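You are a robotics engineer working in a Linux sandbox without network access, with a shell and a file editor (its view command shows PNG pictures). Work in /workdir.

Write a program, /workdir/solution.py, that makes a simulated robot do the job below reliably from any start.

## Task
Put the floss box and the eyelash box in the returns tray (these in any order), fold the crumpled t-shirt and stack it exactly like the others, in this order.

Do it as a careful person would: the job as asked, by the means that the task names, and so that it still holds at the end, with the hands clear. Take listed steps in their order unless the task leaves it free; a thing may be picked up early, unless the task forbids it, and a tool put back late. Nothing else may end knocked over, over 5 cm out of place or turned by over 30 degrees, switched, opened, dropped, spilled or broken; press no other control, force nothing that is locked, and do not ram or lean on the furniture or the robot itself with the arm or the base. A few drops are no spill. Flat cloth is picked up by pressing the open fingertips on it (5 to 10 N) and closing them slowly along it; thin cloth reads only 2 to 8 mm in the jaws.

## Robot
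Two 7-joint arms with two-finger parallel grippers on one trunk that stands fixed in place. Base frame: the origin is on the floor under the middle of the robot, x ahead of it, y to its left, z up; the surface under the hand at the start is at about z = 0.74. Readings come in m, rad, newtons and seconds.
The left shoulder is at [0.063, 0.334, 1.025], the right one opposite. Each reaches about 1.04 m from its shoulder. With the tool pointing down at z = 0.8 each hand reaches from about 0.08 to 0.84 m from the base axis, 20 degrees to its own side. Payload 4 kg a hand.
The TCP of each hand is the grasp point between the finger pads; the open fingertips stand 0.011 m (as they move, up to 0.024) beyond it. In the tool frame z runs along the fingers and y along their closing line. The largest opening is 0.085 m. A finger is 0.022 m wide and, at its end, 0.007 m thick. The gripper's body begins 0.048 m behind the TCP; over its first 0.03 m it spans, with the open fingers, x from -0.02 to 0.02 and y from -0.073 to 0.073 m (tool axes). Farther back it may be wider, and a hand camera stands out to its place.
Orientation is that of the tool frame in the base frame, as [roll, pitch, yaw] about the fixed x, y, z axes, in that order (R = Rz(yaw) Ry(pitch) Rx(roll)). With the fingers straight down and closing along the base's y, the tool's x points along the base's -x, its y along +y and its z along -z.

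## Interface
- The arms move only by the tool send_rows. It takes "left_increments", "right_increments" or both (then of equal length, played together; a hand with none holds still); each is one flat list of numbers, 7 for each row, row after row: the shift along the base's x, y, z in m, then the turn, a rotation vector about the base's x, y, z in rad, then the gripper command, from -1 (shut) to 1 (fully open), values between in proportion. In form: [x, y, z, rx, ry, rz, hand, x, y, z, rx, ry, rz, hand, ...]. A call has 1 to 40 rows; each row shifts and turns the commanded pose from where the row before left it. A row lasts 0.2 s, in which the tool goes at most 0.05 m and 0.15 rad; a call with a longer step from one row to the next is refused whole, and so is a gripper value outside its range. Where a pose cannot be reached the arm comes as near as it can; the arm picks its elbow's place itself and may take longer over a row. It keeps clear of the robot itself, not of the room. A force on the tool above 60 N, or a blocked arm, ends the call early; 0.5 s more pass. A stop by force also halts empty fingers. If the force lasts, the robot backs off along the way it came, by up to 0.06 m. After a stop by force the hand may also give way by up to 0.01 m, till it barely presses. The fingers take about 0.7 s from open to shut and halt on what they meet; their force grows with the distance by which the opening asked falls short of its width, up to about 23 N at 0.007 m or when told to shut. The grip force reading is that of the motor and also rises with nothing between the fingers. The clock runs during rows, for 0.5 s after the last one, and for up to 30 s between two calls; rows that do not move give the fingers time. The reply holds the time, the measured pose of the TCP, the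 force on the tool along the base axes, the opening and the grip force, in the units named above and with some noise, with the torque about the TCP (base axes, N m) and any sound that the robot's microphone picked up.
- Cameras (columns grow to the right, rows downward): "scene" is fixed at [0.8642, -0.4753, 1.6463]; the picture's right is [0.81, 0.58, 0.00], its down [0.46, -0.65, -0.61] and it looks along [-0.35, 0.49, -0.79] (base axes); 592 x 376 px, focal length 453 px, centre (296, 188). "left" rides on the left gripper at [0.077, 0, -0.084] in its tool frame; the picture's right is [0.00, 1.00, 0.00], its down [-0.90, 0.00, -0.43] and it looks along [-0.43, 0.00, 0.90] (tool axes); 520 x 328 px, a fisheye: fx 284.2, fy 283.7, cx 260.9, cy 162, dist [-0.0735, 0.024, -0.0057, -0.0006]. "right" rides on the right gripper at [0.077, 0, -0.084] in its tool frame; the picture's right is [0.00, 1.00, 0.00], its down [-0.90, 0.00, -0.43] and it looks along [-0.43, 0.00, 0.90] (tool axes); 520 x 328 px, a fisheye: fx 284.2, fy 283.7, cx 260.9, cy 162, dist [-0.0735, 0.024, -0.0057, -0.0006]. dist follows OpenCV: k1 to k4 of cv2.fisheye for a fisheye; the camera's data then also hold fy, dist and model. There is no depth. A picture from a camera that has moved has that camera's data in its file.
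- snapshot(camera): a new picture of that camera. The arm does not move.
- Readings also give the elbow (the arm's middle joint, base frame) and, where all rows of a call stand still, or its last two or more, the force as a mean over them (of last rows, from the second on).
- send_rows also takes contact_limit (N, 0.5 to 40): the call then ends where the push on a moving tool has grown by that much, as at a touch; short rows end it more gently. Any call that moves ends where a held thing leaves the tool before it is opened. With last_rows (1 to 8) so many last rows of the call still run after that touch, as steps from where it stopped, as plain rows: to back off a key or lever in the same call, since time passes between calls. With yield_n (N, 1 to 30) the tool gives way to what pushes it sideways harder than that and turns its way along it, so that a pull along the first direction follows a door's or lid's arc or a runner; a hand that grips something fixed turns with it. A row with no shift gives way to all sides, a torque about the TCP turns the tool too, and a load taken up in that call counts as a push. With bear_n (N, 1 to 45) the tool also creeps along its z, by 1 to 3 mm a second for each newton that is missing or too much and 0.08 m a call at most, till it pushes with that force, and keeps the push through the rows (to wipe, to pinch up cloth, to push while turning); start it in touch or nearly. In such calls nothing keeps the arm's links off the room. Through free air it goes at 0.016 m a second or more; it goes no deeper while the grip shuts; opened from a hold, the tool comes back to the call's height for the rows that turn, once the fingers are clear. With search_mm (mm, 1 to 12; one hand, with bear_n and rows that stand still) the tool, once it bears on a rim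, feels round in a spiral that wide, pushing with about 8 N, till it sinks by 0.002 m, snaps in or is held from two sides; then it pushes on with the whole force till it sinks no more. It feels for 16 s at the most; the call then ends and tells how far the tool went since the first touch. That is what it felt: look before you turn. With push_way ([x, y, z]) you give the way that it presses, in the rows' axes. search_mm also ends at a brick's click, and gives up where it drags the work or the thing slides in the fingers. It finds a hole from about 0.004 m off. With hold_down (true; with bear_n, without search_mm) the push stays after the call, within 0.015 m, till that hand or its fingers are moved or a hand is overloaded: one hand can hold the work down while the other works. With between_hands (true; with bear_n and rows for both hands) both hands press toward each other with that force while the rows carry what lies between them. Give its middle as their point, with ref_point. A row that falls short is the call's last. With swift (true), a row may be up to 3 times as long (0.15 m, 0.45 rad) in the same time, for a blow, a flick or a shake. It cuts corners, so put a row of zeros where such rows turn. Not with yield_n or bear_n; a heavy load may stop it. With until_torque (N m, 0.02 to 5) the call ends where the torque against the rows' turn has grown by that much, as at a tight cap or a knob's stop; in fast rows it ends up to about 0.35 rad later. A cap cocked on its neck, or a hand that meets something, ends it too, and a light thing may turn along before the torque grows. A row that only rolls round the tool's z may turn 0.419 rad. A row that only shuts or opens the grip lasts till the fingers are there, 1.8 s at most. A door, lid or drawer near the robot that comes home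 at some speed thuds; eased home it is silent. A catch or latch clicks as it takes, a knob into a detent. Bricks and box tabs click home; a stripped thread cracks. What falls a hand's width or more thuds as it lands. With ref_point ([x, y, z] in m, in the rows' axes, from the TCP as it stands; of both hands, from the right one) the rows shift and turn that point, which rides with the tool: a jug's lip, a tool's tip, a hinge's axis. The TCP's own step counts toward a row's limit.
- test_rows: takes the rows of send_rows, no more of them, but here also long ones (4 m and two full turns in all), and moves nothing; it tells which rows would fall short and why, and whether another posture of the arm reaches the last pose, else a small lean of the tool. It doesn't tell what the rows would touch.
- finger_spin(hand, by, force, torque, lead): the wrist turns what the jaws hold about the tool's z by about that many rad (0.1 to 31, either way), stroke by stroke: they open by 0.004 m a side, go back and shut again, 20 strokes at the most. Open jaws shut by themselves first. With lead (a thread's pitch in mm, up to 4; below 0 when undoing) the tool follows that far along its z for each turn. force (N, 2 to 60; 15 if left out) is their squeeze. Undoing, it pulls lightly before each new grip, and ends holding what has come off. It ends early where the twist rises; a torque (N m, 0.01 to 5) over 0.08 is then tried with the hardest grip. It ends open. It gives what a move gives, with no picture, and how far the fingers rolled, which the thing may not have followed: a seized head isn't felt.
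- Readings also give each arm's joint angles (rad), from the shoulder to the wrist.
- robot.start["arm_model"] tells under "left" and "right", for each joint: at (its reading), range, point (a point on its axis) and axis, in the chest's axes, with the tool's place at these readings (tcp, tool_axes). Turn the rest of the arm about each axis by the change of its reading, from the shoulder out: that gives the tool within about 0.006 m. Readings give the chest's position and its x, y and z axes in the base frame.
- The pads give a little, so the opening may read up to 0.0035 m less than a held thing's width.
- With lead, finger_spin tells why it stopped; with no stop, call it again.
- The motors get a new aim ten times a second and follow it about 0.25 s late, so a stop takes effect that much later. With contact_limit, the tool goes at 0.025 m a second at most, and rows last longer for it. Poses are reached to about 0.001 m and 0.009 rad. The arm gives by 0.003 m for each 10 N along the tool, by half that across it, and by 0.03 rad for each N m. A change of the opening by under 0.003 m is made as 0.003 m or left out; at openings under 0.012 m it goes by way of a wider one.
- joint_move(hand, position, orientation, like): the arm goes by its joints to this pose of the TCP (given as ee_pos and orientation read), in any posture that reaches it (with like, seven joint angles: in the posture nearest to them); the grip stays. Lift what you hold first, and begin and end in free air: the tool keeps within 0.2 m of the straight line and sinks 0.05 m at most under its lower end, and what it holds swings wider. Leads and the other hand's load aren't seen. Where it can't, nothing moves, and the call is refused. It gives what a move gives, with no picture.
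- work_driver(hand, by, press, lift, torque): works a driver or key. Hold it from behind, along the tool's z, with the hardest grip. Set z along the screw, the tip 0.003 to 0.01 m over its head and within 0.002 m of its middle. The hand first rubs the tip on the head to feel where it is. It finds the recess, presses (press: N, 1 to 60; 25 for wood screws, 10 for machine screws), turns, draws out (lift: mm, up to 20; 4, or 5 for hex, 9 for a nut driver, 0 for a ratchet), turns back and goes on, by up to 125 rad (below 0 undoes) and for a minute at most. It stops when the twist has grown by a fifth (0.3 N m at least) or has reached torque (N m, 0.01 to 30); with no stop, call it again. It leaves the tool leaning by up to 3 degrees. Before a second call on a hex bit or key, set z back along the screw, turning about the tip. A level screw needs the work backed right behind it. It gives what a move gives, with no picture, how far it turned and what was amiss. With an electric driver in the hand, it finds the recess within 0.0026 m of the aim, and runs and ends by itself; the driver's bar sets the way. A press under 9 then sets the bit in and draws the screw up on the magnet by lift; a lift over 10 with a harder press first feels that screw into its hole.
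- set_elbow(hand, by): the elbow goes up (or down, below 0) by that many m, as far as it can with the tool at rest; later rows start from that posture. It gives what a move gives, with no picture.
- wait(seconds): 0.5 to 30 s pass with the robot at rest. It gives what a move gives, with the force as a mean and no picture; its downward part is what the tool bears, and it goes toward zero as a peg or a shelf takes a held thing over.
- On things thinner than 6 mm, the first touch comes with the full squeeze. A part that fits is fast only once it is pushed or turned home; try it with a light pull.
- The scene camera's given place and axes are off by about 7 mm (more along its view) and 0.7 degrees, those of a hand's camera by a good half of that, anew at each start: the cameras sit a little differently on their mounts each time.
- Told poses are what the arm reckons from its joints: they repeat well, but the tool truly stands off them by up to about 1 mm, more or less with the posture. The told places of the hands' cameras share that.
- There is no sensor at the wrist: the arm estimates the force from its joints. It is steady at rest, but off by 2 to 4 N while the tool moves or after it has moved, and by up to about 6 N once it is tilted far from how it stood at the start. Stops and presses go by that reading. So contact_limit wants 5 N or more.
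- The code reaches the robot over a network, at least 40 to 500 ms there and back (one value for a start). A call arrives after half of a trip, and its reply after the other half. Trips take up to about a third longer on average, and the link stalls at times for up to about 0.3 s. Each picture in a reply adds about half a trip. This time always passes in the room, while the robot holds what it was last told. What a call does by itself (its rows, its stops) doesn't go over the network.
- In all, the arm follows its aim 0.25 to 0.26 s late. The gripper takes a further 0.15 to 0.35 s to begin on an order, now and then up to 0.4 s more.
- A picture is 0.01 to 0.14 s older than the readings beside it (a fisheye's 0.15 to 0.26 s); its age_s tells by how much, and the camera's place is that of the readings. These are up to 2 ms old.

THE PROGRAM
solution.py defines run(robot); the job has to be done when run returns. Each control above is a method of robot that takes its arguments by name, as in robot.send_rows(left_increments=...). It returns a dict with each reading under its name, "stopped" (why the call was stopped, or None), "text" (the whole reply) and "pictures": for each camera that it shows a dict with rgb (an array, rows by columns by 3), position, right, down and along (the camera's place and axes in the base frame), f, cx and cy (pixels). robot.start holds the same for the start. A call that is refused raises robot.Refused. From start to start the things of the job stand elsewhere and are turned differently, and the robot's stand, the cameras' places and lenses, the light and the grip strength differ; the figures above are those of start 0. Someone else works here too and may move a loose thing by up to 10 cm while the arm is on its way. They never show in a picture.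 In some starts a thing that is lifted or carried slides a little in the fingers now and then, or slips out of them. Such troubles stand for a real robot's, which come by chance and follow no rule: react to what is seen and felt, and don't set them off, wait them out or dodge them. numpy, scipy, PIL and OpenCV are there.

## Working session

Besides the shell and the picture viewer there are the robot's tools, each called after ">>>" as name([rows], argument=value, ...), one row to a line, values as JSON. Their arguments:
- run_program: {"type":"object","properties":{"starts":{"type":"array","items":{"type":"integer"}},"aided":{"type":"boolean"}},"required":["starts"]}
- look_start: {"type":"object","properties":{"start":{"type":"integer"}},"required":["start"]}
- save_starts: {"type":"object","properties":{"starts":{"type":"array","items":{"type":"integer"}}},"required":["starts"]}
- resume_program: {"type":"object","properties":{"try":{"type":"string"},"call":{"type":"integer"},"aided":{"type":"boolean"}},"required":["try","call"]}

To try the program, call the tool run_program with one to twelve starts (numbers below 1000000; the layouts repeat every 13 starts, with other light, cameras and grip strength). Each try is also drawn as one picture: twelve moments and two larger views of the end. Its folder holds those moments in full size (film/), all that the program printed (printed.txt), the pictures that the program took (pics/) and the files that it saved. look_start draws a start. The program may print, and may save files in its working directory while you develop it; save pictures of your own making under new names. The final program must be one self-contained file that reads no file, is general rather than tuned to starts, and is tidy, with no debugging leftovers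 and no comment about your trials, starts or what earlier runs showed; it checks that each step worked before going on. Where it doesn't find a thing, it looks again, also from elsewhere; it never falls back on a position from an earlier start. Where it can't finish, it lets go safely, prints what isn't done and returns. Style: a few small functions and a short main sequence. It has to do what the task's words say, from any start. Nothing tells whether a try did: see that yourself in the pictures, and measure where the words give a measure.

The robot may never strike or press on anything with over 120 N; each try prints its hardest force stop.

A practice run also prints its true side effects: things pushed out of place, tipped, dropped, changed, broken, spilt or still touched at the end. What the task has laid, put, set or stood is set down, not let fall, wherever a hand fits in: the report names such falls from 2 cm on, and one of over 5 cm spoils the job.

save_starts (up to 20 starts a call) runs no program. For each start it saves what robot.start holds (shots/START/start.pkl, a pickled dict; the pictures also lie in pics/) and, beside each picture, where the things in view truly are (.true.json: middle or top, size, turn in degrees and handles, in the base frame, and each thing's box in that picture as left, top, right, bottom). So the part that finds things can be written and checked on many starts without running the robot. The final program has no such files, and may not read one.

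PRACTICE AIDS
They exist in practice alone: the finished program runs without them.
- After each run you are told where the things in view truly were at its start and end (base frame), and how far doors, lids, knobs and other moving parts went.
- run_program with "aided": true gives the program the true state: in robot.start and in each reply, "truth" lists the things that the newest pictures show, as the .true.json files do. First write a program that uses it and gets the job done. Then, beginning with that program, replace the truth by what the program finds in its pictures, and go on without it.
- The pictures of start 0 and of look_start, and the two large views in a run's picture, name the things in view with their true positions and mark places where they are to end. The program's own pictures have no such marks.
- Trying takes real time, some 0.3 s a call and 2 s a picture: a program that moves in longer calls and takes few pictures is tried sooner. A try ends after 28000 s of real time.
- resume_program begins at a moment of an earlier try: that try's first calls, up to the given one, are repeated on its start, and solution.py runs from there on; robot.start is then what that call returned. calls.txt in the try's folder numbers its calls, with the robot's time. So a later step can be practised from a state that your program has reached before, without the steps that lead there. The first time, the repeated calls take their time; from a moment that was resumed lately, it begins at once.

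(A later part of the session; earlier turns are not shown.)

View /workdir/tmp/z.png

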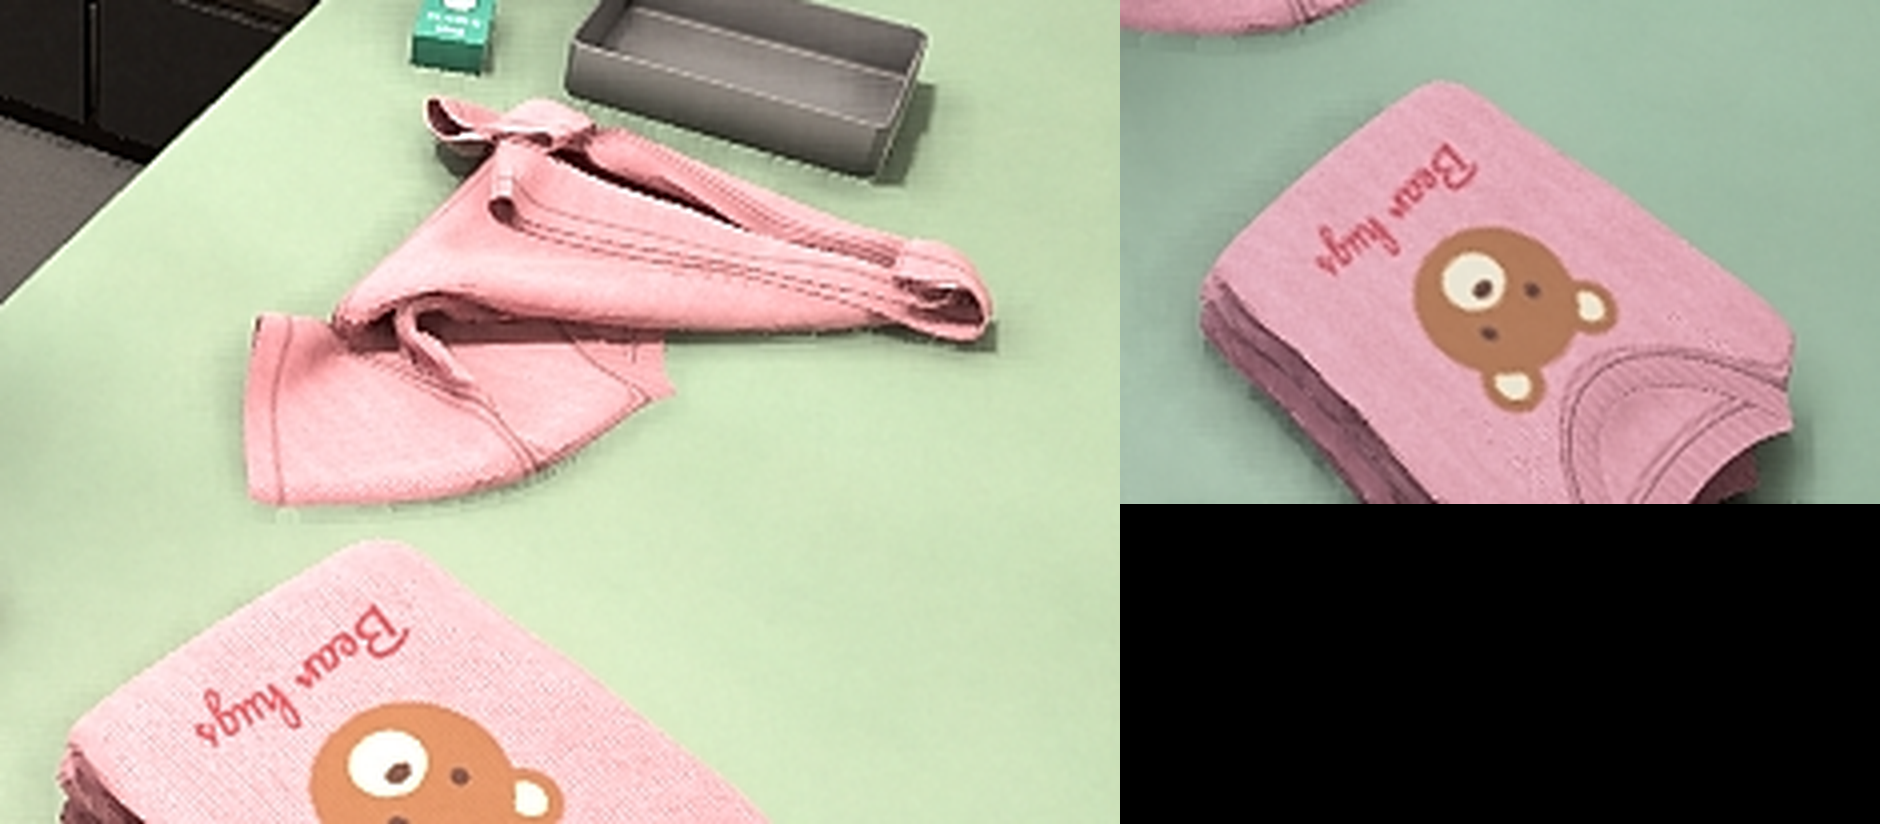

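```bash
cd /workdir; cat > solution.py <<'EOF'
import numpy as np, time, os, sys
from scipy.spatial.transform import Rotation as Rot

def pose(r,h):
    return np.array(r[h+'_ee_pos']), Rot.from_euler('xyz', r[h+'_orientation'])

def rows(p0,R0,p1,R1,g,n):
    d=(np.array(p1)-p0)/n; w=(R1*R0.inv()).as_rotvec()/n
    return [float(v) for v in list(d)+list(w)+[g]]*n

def tool(yaw=0,pitch=0):
    return Rot.from_euler('z',yaw,degrees=True)*Rot.from_euler('y',-pitch,degrees=True)*Rot.from_matrix(np.diag([-1.,1,-1]))

def run(robot):
    print(os.getcwd(), os.listdir('.'))
    r=robot.start
    t=time.time()
    r=robot.send_rows(left_increments=rows(*pose(r,'left'),[0.68,0.2,1.1],tool(0,-10),1,12),right_increments=rows(*pose(r,'right'),[0.68,-0.25,1.1],tool(0,-10),1,12))
    print(time.time()-t, r['text'], list(r['pictures']), list(r))
    for c in ('left','right','scene'):
        t=time.time()
        s=robot.snapshot(camera=c); print(time.time()-t,s['text'], list(s['pictures']))
    t=time.time()
    r=robot.send_rows(left_increments=rows(*pose(r,'left'),[0.72,0.1,0.95],tool(0,-10),1,12),right_increments=rows(*pose(r,'right'),[0.75,-0.28,0.95],tool(0,0),1,12))
    print(time.time()-t, r['text'], list(r['pictures']))
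    for c in ('left','right'):
        s=robot.snapshot(camera=c)
    s=robot.test_rows(right_increments=rows(*pose(r,'right'),[0.95,-0.28,0.82],tool(0,0),1,12))
    print(s)
    t=time.time()
    r=robot.wait(seconds=5); print(time.time()-t,r['text'])
EOF
```

```text
(no output)
```

>>> run_program(starts=[0])

```text
start 0: the program ran to its end; ended at 11 s after 9 calls; force stops 0; side effects: none; picture: runs/003_start0/film.png
truly, at the start (base frame, m): floss box middle [0.592, 0.32, 0.752], turned 15.0 degrees; returns top [0.767, 0.358, 0.744], turned -89.0 degrees; eyelash box middle [0.583, -0.277, 0.75], turned -165.0 degrees; pink t-shirt middle [0.746, 0.118, 0.752], its own corners (two of the hem, then the upper outer ends) [[0.893, 0.18, 0.762], [0.693, 0.121, 0.771], [0.688, -0.119, 0.741], [0.626, 0.206, 0.753]], the middle of its top edge [0.801, 0.107, 0.742], 42% lying open; returns tray middle [0.767, 0.358, 0.76], turned -89.0 degrees; folded pink t-shirt middle [0.824, -0.273, 0.792], turned -111.0 degrees; folded pink t-shirt middle [0.821, -0.273, 0.771], turned -110.0 degrees; folded pink t-shirt middle [0.825, -0.278, 0.75], turned -112.0 degrees
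truly, at the end (base frame, m): floss box middle [0.592, 0.32, 0.752], turned 15.0 degrees; returns top [0.767, 0.358, 0.744], turned -89.0 degrees; eyelash box middle [0.583, -0.277, 0.75], turned -165.0 degrees; pink t-shirt middle [0.746, 0.118, 0.752], its own corners (two of the hem, then the upper outer ends) [[0.893, 0.18, 0.762], [0.693, 0.121, 0.771], [0.688, -0.119, 0.741], [0.626, 0.206, 0.753]], the middle of its top edge [0.801, 0.107, 0.742], 42% lying open; folded pink t-shirt middle [0.824, -0.273, 0.792], turned -111.0 degrees; folded pink t-shirt middle [0.821, -0.273, 0.771], turned -110.0 degrees; folded pink t-shirt middle [0.825, -0.278, 0.75], turned -112.0 degrees; returns tray middle [0.767, 0.358, 0.76], turned -89.0 degrees
 about the tool's z of", "right joints allow a turn about the tool's z of", 'chest position', 'chest axes', 'pictures']
1.930891990661621 taken ['left']
1.567868709564209 taken ['right']
1.183401346206665 taken ['scene']
1.7934575080871582 clock: 4.8
left_ee_pos: [0.6399, 0.2342, 1.0686]
left_orientation: [3.14, -0.126, 3.136]
left_ft_force: [0.2, 0.0, 0.0]
left_ft_torque: [-0.13, -0.24, -0.09]
left_grip_width: 0.0853
left_finger_force: 0.1
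left_joint angles: [0.36, 0.934, 1.042, 0.466, -0.822, 2.053, -3.063]
left_elbow: [0.3831, 0.218, 1.271]
left hand out of reach, approached as far as the arm can: row 2 (row 2: joint 6, 7 at its end (1 is at the shoulder); short by 0.018 m and 0.017 rad)
right_ee_pos: [0.6591, -0.2375, 1.0577]
right_orientation: [-3.14, -0.112, -3.14]
right_ft_force: [0.7, 3.3, -0.5]
right_ft_torque: [-0.27, 0.1, 0.14]
right_grip_width: 0.0853
right_finger_force: 0.1
right_joint angles: [0.089, 0.96, -0.375, 0.323, 0.297, 1.988, 2.925]
right_elbow: [0.4019, -0.306, 1.268]
left joints allow a turn about the tool's z of: [6.283, 0.0]
right joints allow a turn about the tool's z of: [6.109, -0.175]
chest position: [-0.0, 0.0001, 1.0249]
chest axes: [[1.0, 0.0, 0.0], [0.0, 1.0, 0.0], [0.0, 0.0, 1.0]] []
{'stopped': None, 'text': 'right hand would fall short: row 2, 3, 4, 5, 6, 7, 8, 9, 10, 11, 12 (row 2: joint 6 at its end (1 is at the shoulder); short by 0.029 m and 0.0 rad; no clear posture reaches the last pose from here)', 'right hand would fall short': 'row 2, 3, 4, 5, 6, 7, 8, 9, 10, 11, 12 (row 2: joint 6 at its end (1 is at the shoulder); short by 0.029 m and 0.0 rad; no clear posture reaches the last pose from here)', 'pictures': {}}
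5.140178203582764 clock: 11.3
left_ee_pos: [0.6399, 0.2345, 1.0687]
left_orientation: [3.14, -0.126, 3.136]
left_ft_force: [0.2, -0.1, 0.0]
left_mean force: [0.23, -0.05, 0.01]
left_ft_torque: [-0.11, -0.24, -0.09]
left_grip_width: 0.0853
left_finger_force: 0.1
left_joint angles: [0.36, 0.934, 1.042, 0.468, -0.822, 2.051, -3.063]
left_elbow: [0.3831, 0.218, 1.271]
right_ee_pos: [0.6594, -0.2371, 1.058]
right_orientation: [-3.14, -0.11, -3.139]
right_ft_force: [0.8, 2.5, 0.1]
right_mean force: [0.79, 2.6, 0.12]
right_ft_torque: [-0.25, 0.12, 0.02]
right_grip_width: 0.0853
right_finger_force: 0.1
right_joint angles: [0.089, 0.956, -0.375, 0.326, 0.297, 1.984, 2.923]
right_elbow: [0.402, -0.306, 1.2691]
chest position: [-0.0, 0.0001, 1.0249]
chest axes: [[1.0, 0.0, 0.0], [0.0, 1.0, 0.0], [0.0, 0.0, 1.0]]
```

```bash
cd /workdir; ls -R runs/003_start0; head -c 2500 runs/003_start0/printed.txt; cat runs/003_start0/calls.txt | cut -c1-200; ls pics
```

```text
runs/003_start0:
calls.txt
film
film.png
pics
printed.txt
solution.py

runs/003_start0/film:
00_0s.png
01_0s.png
02_4s.png
03_4s.png
04_4s.png
05_4s.png
06_11s.png
07_11s.png
08_11s.png
09_11s.png
10_11s.png
11_11s.png

runs/003_start0/pics:
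000_left.json
000_left.png
000_right.json
000_right.png
000_scene.json
000_scene.png
002_left.json
002_left.png
003_right.json
003_right.png
004_scene.json
004_scene.png
006_left.json
006_left.png
007_right.json
007_right.png
/workdir/runs/003_start0 ['.link', 'solution.py', 'printed.txt', 'pics']
3.9697952270507812 clock: 2.8
left_ee_pos: [0.6335, 0.2462, 1.0804]
left_orientation: [3.14, -0.126, 3.138]
left_ft_force: [0.2, 1.4, -0.2]
left_ft_torque: [-0.33, -0.09, 0.04]
left_grip_width: 0.0853
left_finger_force: 0.1
left_joint angles: [0.337, 0.897, 0.956, 0.48, -0.735, 2.047, -3.054]
left_elbow: [0.3759, 0.228, 1.2829]
left hand out of reach, approached as far as the arm can: row 10 (row 10: joint 6, 7 at its end (1 is at the shoulder); short by 0.023 m and 0.017 rad)
right_ee_pos: [0.6415, -0.2281, 1.0801]
right_orientation: [3.14, -0.129, -3.14]
right_ft_force: [0.2, 0.8, -0.7]
right_ft_torque: [-0.33, 0.01, -0.06]
right_grip_width: 0.0853
right_finger_force: 0.0
right_joint angles: [0.106, 0.935, -0.379, 0.3, 0.288, 2.049, 2.906]
right_elbow: [0.396, -0.3, 1.277]
right hand out of reach, approached as far as the arm can: row 10 (row 10: joint 6 at its end (1 is at the shoulder); short by 0.015 m and 0.017 rad)
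left joints allow a turn about the tool's z of: [6.283, 0.0]
right joints allow a turn about the tool's z of: [6.109, -0.175]
chest position: [-0.0, 0.0001, 1.0249]
chest axes: [[1.0, 0.0, 0.0], [0.0, 1.0, 0.0], [0.0, 0.0, 1.0]] [] ['stopped', 'text', 'clock', 'left_ee_pos', 'left_orientation', 'left_ft_force', 'left_ft_torque', 'left_grip_width', 'left_finger_force', 'left_joint angles', 'left_elbow', 'left hand out of reach, approached as far as the arm can', 'right_ee_pos', 'right_orientation', 'right_ft_force', 'right_ft_torque', 'right_grip_width', 'right_finger_force', 'right_joint angles', 'right_elbow', 'right hand out of reach, approached as far as the arm can', "left joints allow a turn about the tool's z of", "right joints allow a turn about the tool's z of", 'chest position', 'chest axes', 'pictures']
1.930891990661621 taken ['left']
1.567868709564209 taken ['right']
1.183401346206665 taken ['scene']
1.7934575080871582 clock: 4.8
left_ee_pos: [0.6399, 0.2342, 1.0686]
left_orientation: [3.14, -0.126, 3.136]
left_ft_force: [0.2, 0.0, 0.0]
left_ft_torque: [-0.13, -0.24, -0.09]
left_grip_width: 0.0853
left_finger_force: 0.1
left_joint angles: [0.36, 0.934, 1.042, 0.466, -0.822, 2.053, -3.063]
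left_elbow: [0.3831, 0.218, 1.271]
left hand out of reach, approached as far as the arm can: row 2 (row 2: joint 6, 7 at its end (1 is at the shoulder); short by 0.018 m and 0.017 rad)
right_ee_pos: [0.6591, -0.2375, 1.0577]
right_orientation: [-3.14, -0.112, -3.14]
righ1 2.8 s send_rows
2 3.0 s snapshot
3 3.3 s snapshot
4 3.6 s snapshot
5 4.8 s send_rows
6 5.0 s snapshot
7 5.3 s snapshot
8 5.7 s test_rows
9 11.3 s wait
```

View /workdir/runs/003_start0/film.png

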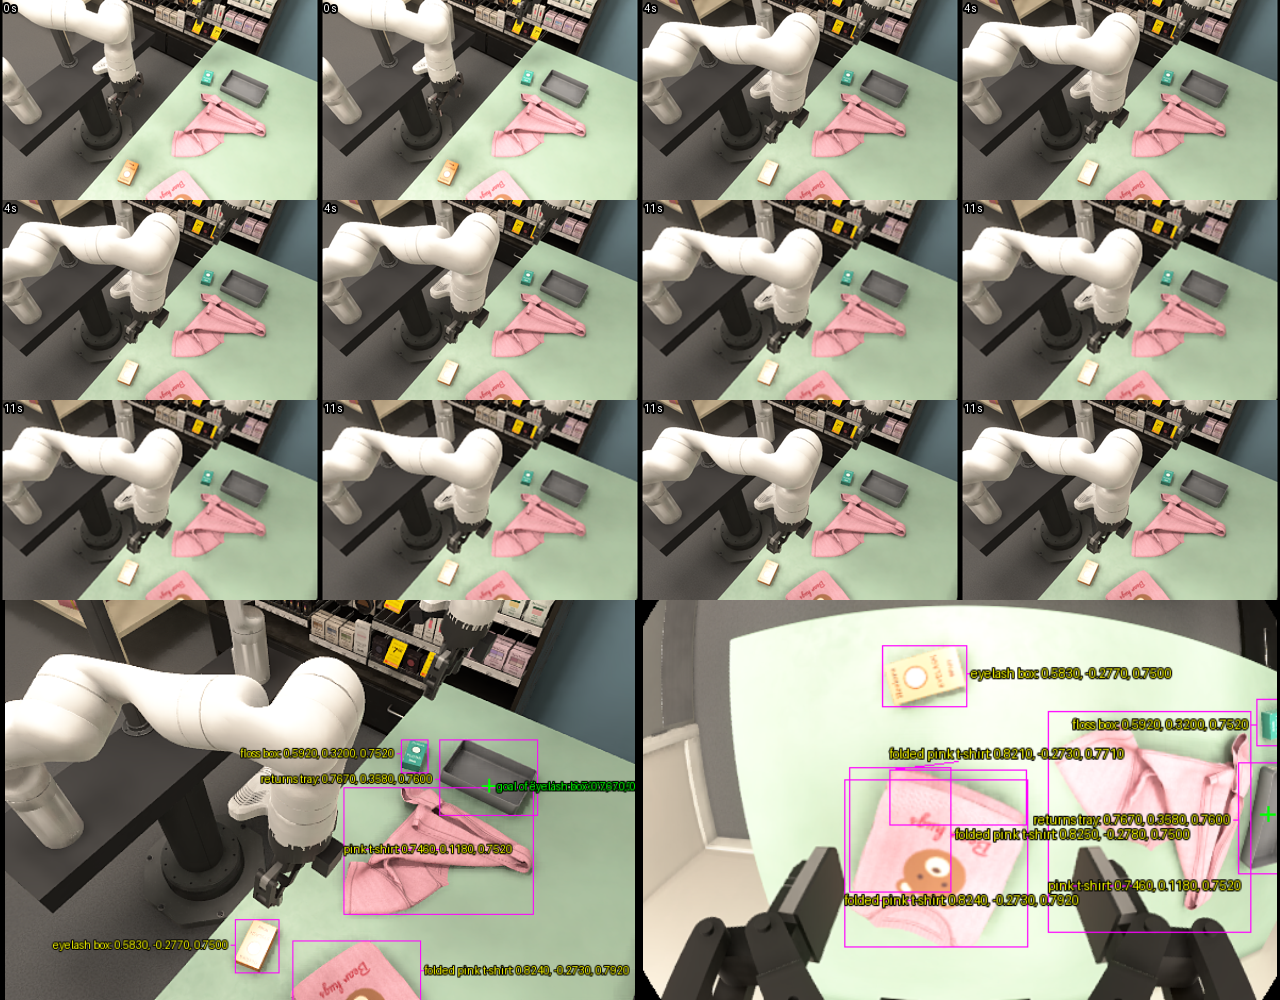

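```bash
mkdir -p /workdir/dev; cd /workdir/dev; cat > kin.py <<'EOF'
import numpy as np, pickle
from scipy.spatial.transform import Rotation as Rot
from scipy.optimize import least_squares
class Kin:
    def __init__(s, model, chest):
        s.at=np.array(model['at']); s.rng=np.array(model['range']); s.pt=np.array(model['point'])+chest
        s.ax=np.array(model['axis']); s.ax/=np.linalg.norm(s.ax,axis=1)[:,None]
        s.tcp=np.array(model['tcp'])+chest; s.R=np.array(model['tool_axes']).T
    def fk(s,q,full=False):
        R=np.eye(3); t=np.zeros(3); pts=[]; axs=[]
        for i in range(7):
            pts.append(R@s.pt[i]+t); axs.append(R@s.ax[i])
            k=s.ax[i]; a=q[i]-s.at[i]; K=np.array([[0,-k[2],k[1]],[k[2],0,-k[0]],[-k[1],k[0],0]])
            Ri=np.eye(3)+np.sin(a)*K+(1-np.cos(a))*K@K
            t=t+R@(s.pt[i]-Ri@s.pt[i]); R=R@Ri
        if full: return R@s.tcp+t, R@s.R, np.array(pts), np.array(axs)
        return R@s.tcp+t, R@s.R
    def ik(s,p,R,q0,w=0.003):
        def f(q):
            a,B=s.fk(q)
            return np.r_[a-p,0.3*Rot.from_matrix(B@R.T).as_rotvec(),w*(q-q0)]
        r=least_squares(f,np.clip(q0,s.rng[:,0]+1e-3,s.rng[:,1]-1e-3),bounds=(s.rng[:,0],s.rng[:,1]))
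        return r.x,np.linalg.norm(r.fun[:6])
def load(i=0):
    s=pickle.load(open(f'/workdir/shots/{i}/start.pkl','rb'))
    return {h:Kin(s['arm_model'][h],np.array(s['chest position'])) for h in ('left','right')}
EOF
python3 -c "
from kin import *
import pickle
K=load()
print(K['left'].fk([0.337, 0.897, 0.956, 0.48, -0.735, 2.047, -3.054]))
print(K['right'].fk([0.106, 0.935, -0.379, 0.3, 0.288, 2.049, 2.906]))
for h in K:
    p,R,pts,ax=K[h].fk(np.zeros(7),True); print(h,p.round(3),R.round(2),pts.round(3),ax.round(2))
for i in range(20):
    s=pickle.load(open(f'/workdir/shots/{i}/start.pkl','rb'))
    print(s['left_joint angles'],s['right_joint angles'], s['pictures']['left']['f'], s['pictures']['scene']['f'])
"
```

```text
(array([0.63374125, 0.24623731, 1.08075729]), array([[-0.99227057,  0.00584718, -0.12395751],
       [ 0.00564178,  0.99998215,  0.00200821],
       [ 0.123967  ,  0.0012936 , -0.99228568]]))
(array([ 0.64172181, -0.22795727,  1.08043936]), array([[-0.99176104, -0.00111446, -0.1281    ],
       [-0.0014809 ,  1.00000199,  0.00274556],
       [ 0.12809507,  0.00291224, -0.9917646 ]]))
left [0.06  0.329 2.07 ] [[-1. -0.  0.]
 [ 0. -1. -0.]
 [ 0. -0.  1.]] [[0.06  0.33  0.896]
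 [0.06  0.335 1.025]
 [0.06  0.342 1.235]
 [0.06  0.336 1.446]
 [0.06  0.329 1.654]
 [0.06  0.329 1.76 ]
 [0.06  0.329 1.927]] [[ 0.  0. -1.]
 [ 0.  1.  0.]
 [-0.  0.  1.]
 [ 0.  1.  0.]
 [-0. -0.  1.]
 [ 0.  1.  0.]
 [ 0. -0.  1.]]
right [ 0.06  -0.329  2.069] [[-1.  0. -0.]
 [-0. -1.  0.]
 [-0.  0.  1.]] [[ 0.06  -0.33   0.896]
 [ 0.06  -0.335  1.025]
 [ 0.06  -0.342  1.235]
 [ 0.06  -0.335  1.446]
 [ 0.06  -0.329  1.654]
 [ 0.06  -0.329  1.76 ]
 [ 0.06  -0.329  1.927]] [[ 0.  0.  1.]
 [ 0.  1.  0.]
 [-0. -0. -1.]
 [-0.  1. -0.]
 [ 0. -0. -1.]
 [-0.  1. -0.]
 [ 0. -0. -1.]]
[0.637, 0.522, 1.232, 1.562, -0.497, 1.412, -2.51] [-0.07, 0.552, -0.717, 1.351, 0.356, 1.367, 2.499] 284.2 453.4
[-0.278, 0.468, -0.695, 1.401, 0.298, 1.379, 2.721] [0.082, 0.335, -0.571, 1.389, 0.18, 1.47, 2.494] 284.2 337.5
[0.267, 0.593, 0.789, 1.346, -0.417, 1.37, -2.627] [0.164, 0.592, -0.48, 1.283, 0.269, 1.326, 2.505] 284.2 499.9
[-0.133, 0.426, -0.581, 1.461, 0.236, 1.325, 2.677] [-0.042, 0.33, -0.681, 1.489, 0.209, 1.398, 2.492] 284.2 327.7
[-0.773, 0.482, -1.306, 1.545, 0.466, 1.471, 2.592] [-0.073, 0.326, -0.731, 1.424, 0.216, 1.473, 2.491] 284.2 357.5
[-0.445, 0.632, -0.887, 1.401, 0.49, 1.335, 2.683] [0.41, 0.407, -0.279, 1.232, 0.108, 1.517, 2.466] 284.2 510.9
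[-0.728, 0.81, -1.435, 1.433, 0.798, 1.569, 2.492] [0.367, 0.377, -0.288, 1.293, 0.105, 1.487, 2.498] 284.2 490.4
[-0.782, 0.496, -1.37, 1.473, 0.483, 1.56, 2.574] [-0.234, 0.576, -0.892, 1.461, 0.454, 1.319, 2.45] 284.2 394.5
[0.529, 0.496, 0.895, 1.522, -0.394, 1.314, -2.735] [0.12, 0.339, -0.536, 1.36, 0.171, 1.491, 2.494] 284.2 516.5
[0.016, 0.586, 0.719, 1.293, -0.38, 1.398, -2.459] [0.682, 0.323, -0.112, 1.497, 0.037, 1.323, 2.344] 284.2 482.9
[-0.288, 0.565, -0.792, 1.435, 0.405, 1.309, 2.613] [-0.445, 0.572, -1.131, 1.466, 0.52, 1.428, 2.445] 284.2 446.0
[-0.63, 0.468, -1.148, 1.534, 0.426, 1.419, 2.599] [-0.066, 0.555, -0.717, 1.36, 0.361, 1.36, 2.494] 284.2 478.6
[-0.499, 0.515, -1.045, 1.583, 0.457, 1.311, 2.531] [-0.169, 0.531, -0.834, 1.318, 0.387, 1.457, 2.503] 284.2 338.5
[0.627, 0.492, 1.192, 1.333, -0.456, 1.607, -2.639] [0.054, 0.326, -0.593, 1.4, 0.182, 1.47, 2.501] 284.2 471.2
[-0.541, 0.766, -1.295, 1.422, 0.733, 1.491, 2.412] [0.01, 0.363, -0.661, 1.496, 0.225, 1.358, 2.454] 284.2 489.0
[0.635, 0.511, 1.246, 1.562, -0.487, 1.421, -2.498] [0.106, 0.34, -0.552, 1.386, 0.176, 1.464, 2.491] 284.2 516.5
[0.517, 0.583, 0.983, 1.417, -0.485, 1.395, -2.67] [-0.024, 0.588, -0.707, 1.349, 0.377, 1.339, 2.461] 284.2 442.7
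[-0.061, 0.183, -0.494, 1.552, 0.087, 1.426, 2.704] [0.017, 0.363, -0.653, 1.492, 0.22, 1.361, 2.457] 284.2 441.7
[-0.632, 0.672, -1.103, 1.473, 0.602, 1.368, 2.637] [0.293, 0.384, -0.396, 1.302, 0.145, 1.484, 2.466] 284.2 491.3
[0.621, 0.494, 1.19, 1.527, -0.457, 1.431, -2.548] [0.113, 0.613, -0.572, 1.295, 0.326, 1.325, 2.461] 284.2 359.5
```

```bash
cd /workdir; python3 -c "
from PIL import Image
W=Image.new('RGB',(520*4,328*4))
for k in range(8):
    for j,c in enumerate(('right','left')):
        W.paste(Image.open(f'shots/{k+1}/pics/000_{c}.png'),((k%2*2+j)*520,(k//2)*328))
W.save('tmp/z.png')
"
```

```text
(no output)
```

View /workdir/tmp/z.png

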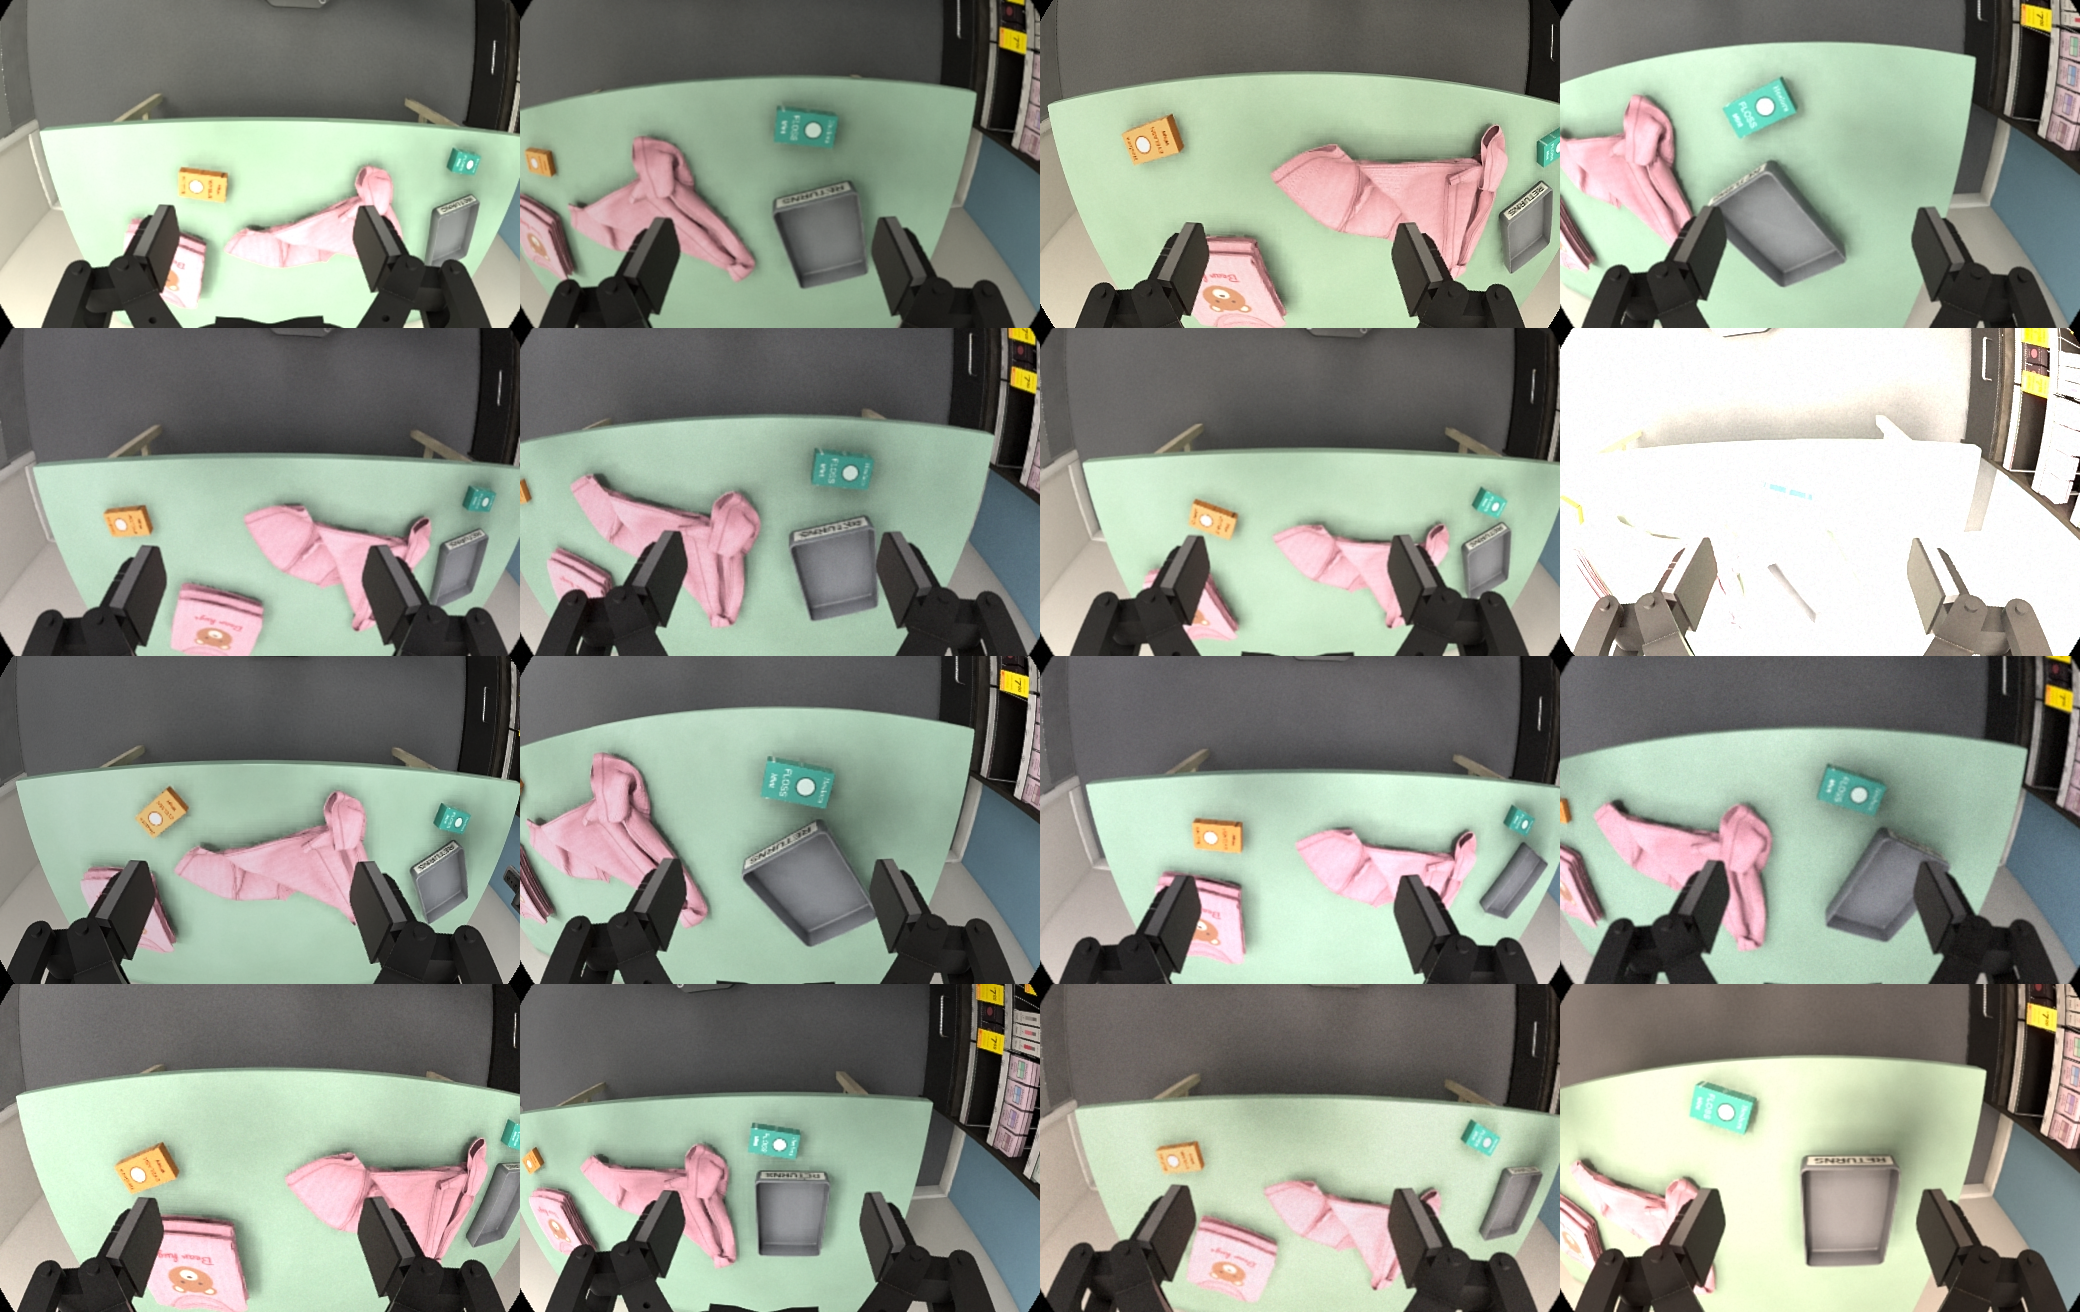

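```bash
cd /workdir/dev; cat > lib.py <<'EOF'
import numpy as np, cv2, time, json
from scipy.spatial.transform import Rotation as Rot, Slerp
HANDS=('left','right')
TABLE=0.74
def unit(v):
    v=np.asarray(v,float); return v/np.linalg.norm(v)
def heading(deg): return np.array([np.cos(np.radians(deg)),np.sin(np.radians(deg)),0.])
def tool(yaw=0.,lean=0.,toward=None):
    """camera side toward yaw; fingers lean by `lean` degrees toward heading `toward`"""
    R=Rot.from_euler('z',yaw,degrees=True)*Rot.from_matrix(np.diag([1.,-1,-1]))
    t=heading(yaw if toward is None else toward)
    return Rot.from_rotvec(np.radians(lean)*np.cross([0,0,-1.],t))*R
def grip_cmd(w): return float(np.clip(w/0.085*2-1,-1,1))
class Bot:
    def __init__(s,robot,grip=None):
        s.robot=robot; s.r=dict(robot.start)
        s.g=grip or {h:(1. if s.r[h+'_grip_width']>0.08 else -1. if s.r[h+'_grip_width']<0.03 else grip_cmd(s.r[h+'_grip_width'])) for h in HANDS}
        s.t0=time.time()
    def pos(s,h): return np.array(s.r[h+'_ee_pos'])
    def rot(s,h): return Rot.from_euler('xyz',s.r[h+'_orientation'])
    def width(s,h): return s.r[h+'_grip_width']
    def force(s,h): return np.array(s.r[h+'_ft_force'])
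    def take(s,r):
        s.r={**{k:v for k,v in s.r.items() if k.startswith(('left_','right_'))},**r}
        odd=[l for l in r['text'].split('\n') if not l.startswith(('left_','right_','clock','chest','left joints','right joints'))]
        if r['stopped'] or odd: print('   !',r['stopped'],odd)
        return r
    def log(s,tag):
        print(f"[{s.r['clock']:.1f}s real {time.time()-s.t0:.0f}] {tag}:",*[f"{h[0]} p{s.pos(h).round(3).tolist()} w{s.width(h):.4f} F{s.force(h).tolist()} ff{s.r[h+'_finger_force']}" for h in HANDS],flush=True)
    def joints(s):
        print('   q',*[s.r[h+'_joint angles'] for h in HANDS])
    def path(s,ways,speed=0.2,turn=0.6,**kw):
        """ways: list of {hand:(pos,rot[,grip])}, optional key 'n' or 'v'"""
        hs=[h for h in HANDS if any(h in w for w in ways)]
        cur={h:(s.pos(h),s.rot(h)) for h in hs}; rows={h:[] for h in hs}
        for w in ways:
            nxt={}; n=w.get('n',1); g0=dict(s.g)
            for h in hs:
                t=w.get(h,(None,None))
                p=cur[h][0] if t[0] is None else np.array(t[0],float); R=cur[h][1] if t[1] is None else t[1]
                if len(t)>2: s.g[h]=t[2]
                nxt[h]=(p,R)
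                n=max(n,int(np.ceil(np.linalg.norm(p-cur[h][0])/(0.2*w.get('v',speed))-1e-6)),int(np.ceil((R*cur[h][1].inv()).magnitude()/(0.2*turn)-1e-6)))
            for h in hs:
                d=(nxt[h][0]-cur[h][0])/n; a=(nxt[h][1]*cur[h][1].inv()).as_rotvec()/n
                for k in range(n): rows[h].append([*d,*a,g0[h]+(s.g[h]-g0[h])*(k+1)/n])
            cur=nxt
        N=len(rows[hs[0]])
        for i in range(0,N,40):
            r=s.take(s.robot.send_rows(**{h+'_increments':[float(v) for row in rows[h][i:i+40] for v in row] for h in hs},**kw))
            if r['stopped']: break
        return r
    def move(s,speed=0.2,n=1,kw={},**t): return s.path([{**t,'n':n}],speed,**kw)
    def jm(s,h,p,R,like=None):
        kw={} if like is None else {'like':[float(v) for v in like]}
        return s.take(s.robot.joint_move(hand=h,position=[float(v) for v in p],orientation=[float(v) for v in R.as_euler('xyz')],**kw))
    def snap(s,c):
        r=s.robot.snapshot(camera=c)
        if 'truth' in r: s.truth=r['truth']
        return r['pictures'][c]
    def wait(s,t): return s.take(s.robot.wait(seconds=t))
def axes(c): return np.array([c['right'],c['down'],c['along']],float)
def project(c,P):
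    q=(np.asarray(P,float)-c['position'])@axes(c).T
    if c.get('model')=='fisheye':
        r=np.hypot(q[...,0],q[...,1])+1e-12; th=np.arctan2(r,q[...,2]); k=c['dist']; t2=th*th
        d=th*(1+t2*(k[0]+t2*(k[1]+t2*(k[2]+t2*k[3]))))/r
        d=np.where(th>1.4,1e3,d)
        return np.stack([c['cx']+c['f']*d*q[...,0],c['cy']+c['fy']*d*q[...,1]],-1)
    return np.stack([c['cx']+c['f']*q[...,0]/q[...,2],c['cy']+c['f']*q[...,1]/q[...,2]],-1)
def topview(c,z=TABLE,x=(0.4,1.1),y=(-0.6,0.6),res=0.001):
    """up = +x, left = +y"""
    X,Y=np.meshgrid(np.arange(x[1],x[0],-res),np.arange(y[1],y[0],-res),indexing='ij')
    uv=project(c,np.stack([X,Y,np.full_like(X,z)],-1)).astype(np.float32)
    return cv2.remap(c['rgb'],uv[...,0],uv[...,1],cv2.INTER_CUBIC)
def loadpic(path):
    c=json.load(open(path[:-4]+'.json'))
    for k in ('position','right','down','along'): c[k]=np.array(c[k])
    c['rgb']=cv2.imread(path)[...,::-1].copy(); return c
def gridview(c,z=TABLE,x=(0.4,1.1),y=(-0.6,0.6),res=0.001):
    im=topview(c,z,x,y,res).copy()
    for a in np.arange(np.ceil(x[0]*10)/10,x[1],0.1):
        r=int(round((x[1]-a)/res)); cv2.putText(im,f'{a:.1f}',(2,r+4),0,0.4,(0,0,255),1)
        for b in np.arange(np.ceil(y[0]*10)/10,y[1],0.1):
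            cc=int(round((y[1]-b)/res)); cv2.drawMarker(im,(cc,r),(0,0,255),cv2.MARKER_CROSS,7,1)
            cv2.putText(im,f'{b:.1f}',(cc-10,12),0,0.4,(0,0,255),1)
    return im
EOF
cat > sheet.py <<'EOF'
import sys,glob,cv2,numpy as np
sys.path.insert(0,'/workdir/dev')
from lib import *
# usage: sheet.py run [from] [to] [cols] [scale]
run=sorted(glob.glob(f'/workdir/runs/{sys.argv[1]}*'))[-1]
a=int(sys.argv[2]) if len(sys.argv)>2 else 1; b=int(sys.argv[3]) if len(sys.argv)>3 else 9999
cols=int(sys.argv[4]) if len(sys.argv)>4 else 3; sc=float(sys.argv[5]) if len(sys.argv)>5 else 1
fs=[f for f in sorted(glob.glob(run+'/pics/*.png')) if a<=int(f.split('/')[-1].split('_')[0])<=b]
if len(sys.argv)>6: fs=[f for f in fs if any(k in f.split('/')[-1] for k in sys.argv[6].split(','))]
ims=[]
for f in fs:
    im=cv2.resize(cv2.imread(f),(int(592*sc),int(376*sc)),interpolation=cv2.INTER_AREA if sc<1 else cv2.INTER_CUBIC); cv2.putText(im,f.split('/')[-1][:-4],(4,14),0,0.5,(0,255,255),1); ims.append(im)
while len(ims)%cols: ims.append(ims[0]*0)
cv2.imwrite('/workdir/tmp/z.png',np.vstack([np.hstack(ims[i:i+cols]) for i in range(0,len(ims),cols)])); print(run,len(fs))
EOF
cat > /workdir/solution.py <<'EOF'
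import sys; sys.path.insert(0,'/workdir/dev')
from lib import *
def run(robot):
    b=Bot(robot)
    T={t['name']:t for t in robot.start['truth']} if isinstance(robot.start['truth'],list) else robot.start['truth']
    print(T)
    b.jm('left',[0.55,0.33,1.05],tool(0,10),like=[0,0.6,0,1.3,0,1.2,0]); b.log('jm'); b.joints()
    b.jm('right',[0.55,-0.33,1.05],tool(0,10),like=[0,0.6,0,1.3,0,1.2,0]); b.log('jm'); b.joints()
    b.move(left=([0.7,0.12,1.1],tool(0,25)),right=([0.7,-0.33,1.1],tool(0,25))); b.log('look'); b.joints()
    b.snap('left'); b.snap('right')
    b.move(left=([0.72,0.08,0.92],tool(0,25)),right=([0.8,-0.27,0.95],tool(0,25))); b.log('look'); b.joints()
    b.snap('left'); b.snap('right')
    b.move(left=([0.82,0.18,0.83],tool(0,35))); b.log('look'); b.joints()
    b.snap('left')
    b.move(left=([0.68,0.15,0.83],tool(0,20))); b.log('look'); b.joints()
    b.snap('left')
EOF
```

```text
(no output)
```

>>> run_program(starts=[0], aided=true)

```text
start 0: the program ran to its end; ended at 25 s after 12 calls; force stops 0; side effects: none; picture: runs/004_start0/film.png
truly, at the start (base frame, m): floss box middle [0.592, 0.32, 0.752], turned 15.0 degrees; returns top [0.767, 0.358, 0.744], turned -89.0 degrees; eyelash box middle [0.583, -0.277, 0.75], turned -165.0 degrees; pink t-shirt middle [0.746, 0.118, 0.752], its own corners (two of the hem, then the upper outer ends) [[0.893, 0.18, 0.762], [0.693, 0.121, 0.771], [0.688, -0.119, 0.741], [0.626, 0.206, 0.753]], the middle of its top edge [0.801, 0.107, 0.742], 42% lying open; returns tray middle [0.767, 0.358, 0.76], turned -89.0 degrees; folded pink t-shirt middle [0.824, -0.273, 0.792], turned -111.0 degrees; folded pink t-shirt middle [0.821, -0.273, 0.771], turned -110.0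 degrees; folded pink t-shirt middle [0.825, -0.278, 0.75], turned -112.0 degrees
truly, at the end (base frame, m): floss box middle [0.592, 0.32, 0.752], turned 15.0 degrees; returns top [0.767, 0.358, 0.744], turned -89.0 degrees; eyelash box middle [0.583, -0.277, 0.75], turned -165.0 degrees; pink t-shirt middle [0.746, 0.118, 0.752], its own corners (two of the hem, then the upper outer ends) [[0.893, 0.18, 0.762], [0.693, 0.121, 0.771], [0.688, -0.119, 0.741], [0.626, 0.206, 0.753]], the middle of its top edge [0.801, 0.107, 0.742], 42% lying open; folded pink t-shirt middle [0.824, -0.273, 0.792], turned -111.0 degrees; folded pink t-shirt middle [0.821, -0.273, 0.771], turned -110.0 degrees; folded pink t-shirt middle [0.825, -0.278, 0.75], turned -112.0 degrees; returns tray middle [0.767, 0.358, 0.76], turned -89.0 degrees
centre': [0.592, 0.32, 0.752], 'size': [0.045, 0.024, 0.08], 'yaw': 15.0, 'tilt': 90, 'foot_top_z': [0.74, 0.764]}, 'returns': {'name': 'returns', 'top': [0.767, 0.358, 0.744], 'size': [0.124, 0.184], 'yaw': -89.0}, 'eyelash box': {'name': 'eyelash box', 'centre': [0.583, -0.277, 0.75], 'size': [0.05, 0.02, 0.085], 'yaw': -165.0, 'tilt': 90, 'foot_top_z': [0.74, 0.76]}, 'pink t-shirt': {'name': 'pink t-shirt', 'centre': [0.746, 0.118, 0.752], 'corners': [[0.676, 0.244, 0.747], [0.633, -0.038, 0.766], [0.676, -0.122, 0.742], [0.943, 0.194, 0.751]], 'top_z': 0.788, 'own_corners': [[0.893, 0.18, 0.762], [0.693, 0.121, 0.771], [0.688, -0.119, 0.741], [0.626, 0.206, 0.753]], 'lies_open': 0.42, 'neck': [0.801, 0.107, 0.742]}, 'returns tray': {'name': 'returns tray', 'centre': [0.767, 0.358, 0.76], 'size': [0.13, 0.19, 0.04], 'yaw': -89.0, 'tilt': 0, 'foot_top_z': [0.74, 0.78]}, 'folded pink t-shirt': {'name': 'folded pink t-shirt', 'centre': [0.825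, -0.278, 0.75], 'size': [0.189, 0.229, 0.021], 'yaw': -112.0, 'tilt': 0, 'foot_top_z': [0.738, 0.762]}}
[7.8s real 9] jm: l p[0.55, 0.33, 1.05] w0.0853 F[0.7, 1.5, 0.5] ff0.1 r p[0.519, -0.161, 1.015] w0.0853 F[-0.4, 1.0, 0.5] ff0.0
   q [-0.188, 0.33, -0.265, 1.475, 0.106, 1.175, -0.087] [-0.07, 0.552, -0.717, 1.351, 0.356, 1.367, 2.499]
[16.1s real 19] jm: l p[0.55, 0.33, 1.05] w0.0853 F[1.8, 0.5, 0.2] ff0.0 r p[0.55, -0.33, 1.05] w0.0853 F[-0.8, 0.3, -0.8] ff0.2
   q [-0.188, 0.33, -0.265, 1.475, 0.106, 1.175, -0.087] [-0.185, 0.33, -0.26, 1.473, 0.103, 1.178, -0.082]
[18.3s real 22] look: l p[0.699, 0.12, 1.1] w0.0853 F[-1.3, 1.5, -1.2] ff0.0 r p[0.7, -0.331, 1.1] w0.0853 F[2.3, 2.4, -0.2] ff0.1
   q [0.291, 0.609, -0.209, 0.942, 0.318, 1.215, -0.497] [-0.133, 0.496, -0.23, 1.14, 0.143, 1.082, -0.091]
[20.7s real 28] look: l p[0.721, 0.081, 0.919] w0.0853 F[-0.5, 0.7, 1.0] ff0.0 r p[0.8, -0.268, 0.95] w0.0853 F[-0.5, 2.9, -1.1] ff0.0
   q [0.358, 0.789, -0.161, 1.194, 0.417, 0.801, -0.682] [0.03, 0.833, -0.161, 1.002, 0.213, 0.887, -0.215]
[23.0s real 34] look: l p[0.821, 0.18, 0.831] w0.0853 F[-0.4, 2.4, 1.7] ff0.0 r p[0.8, -0.269, 0.95] w0.0853 F[0.4, 3.5, -1.0] ff0.0
   q [0.218, 0.965, -0.065, 1.218, 0.499, 0.405, -0.644] [0.028, 0.829, -0.161, 1.005, 0.213, 0.883, -0.215]
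[24.8s real 37] look: l p[0.68, 0.15, 0.83] w0.0853 F[-0.1, 0.4, -0.1] ff0.1 r p[0.8, -0.269, 0.95] w0.0853 F[0.8, 3.5, -1.1] ff0.1
   q [0.251, 0.801, -0.147, 1.463, 0.405, 0.578, -0.642] [0.028, 0.831, -0.161, 1.005, 0.213, 0.883, -0.215]
```

```bash
cd /workdir; python3 dev/sheet.py 004 1 99 2 1.6
```

```text
/workdir/runs/004_start0 6
```

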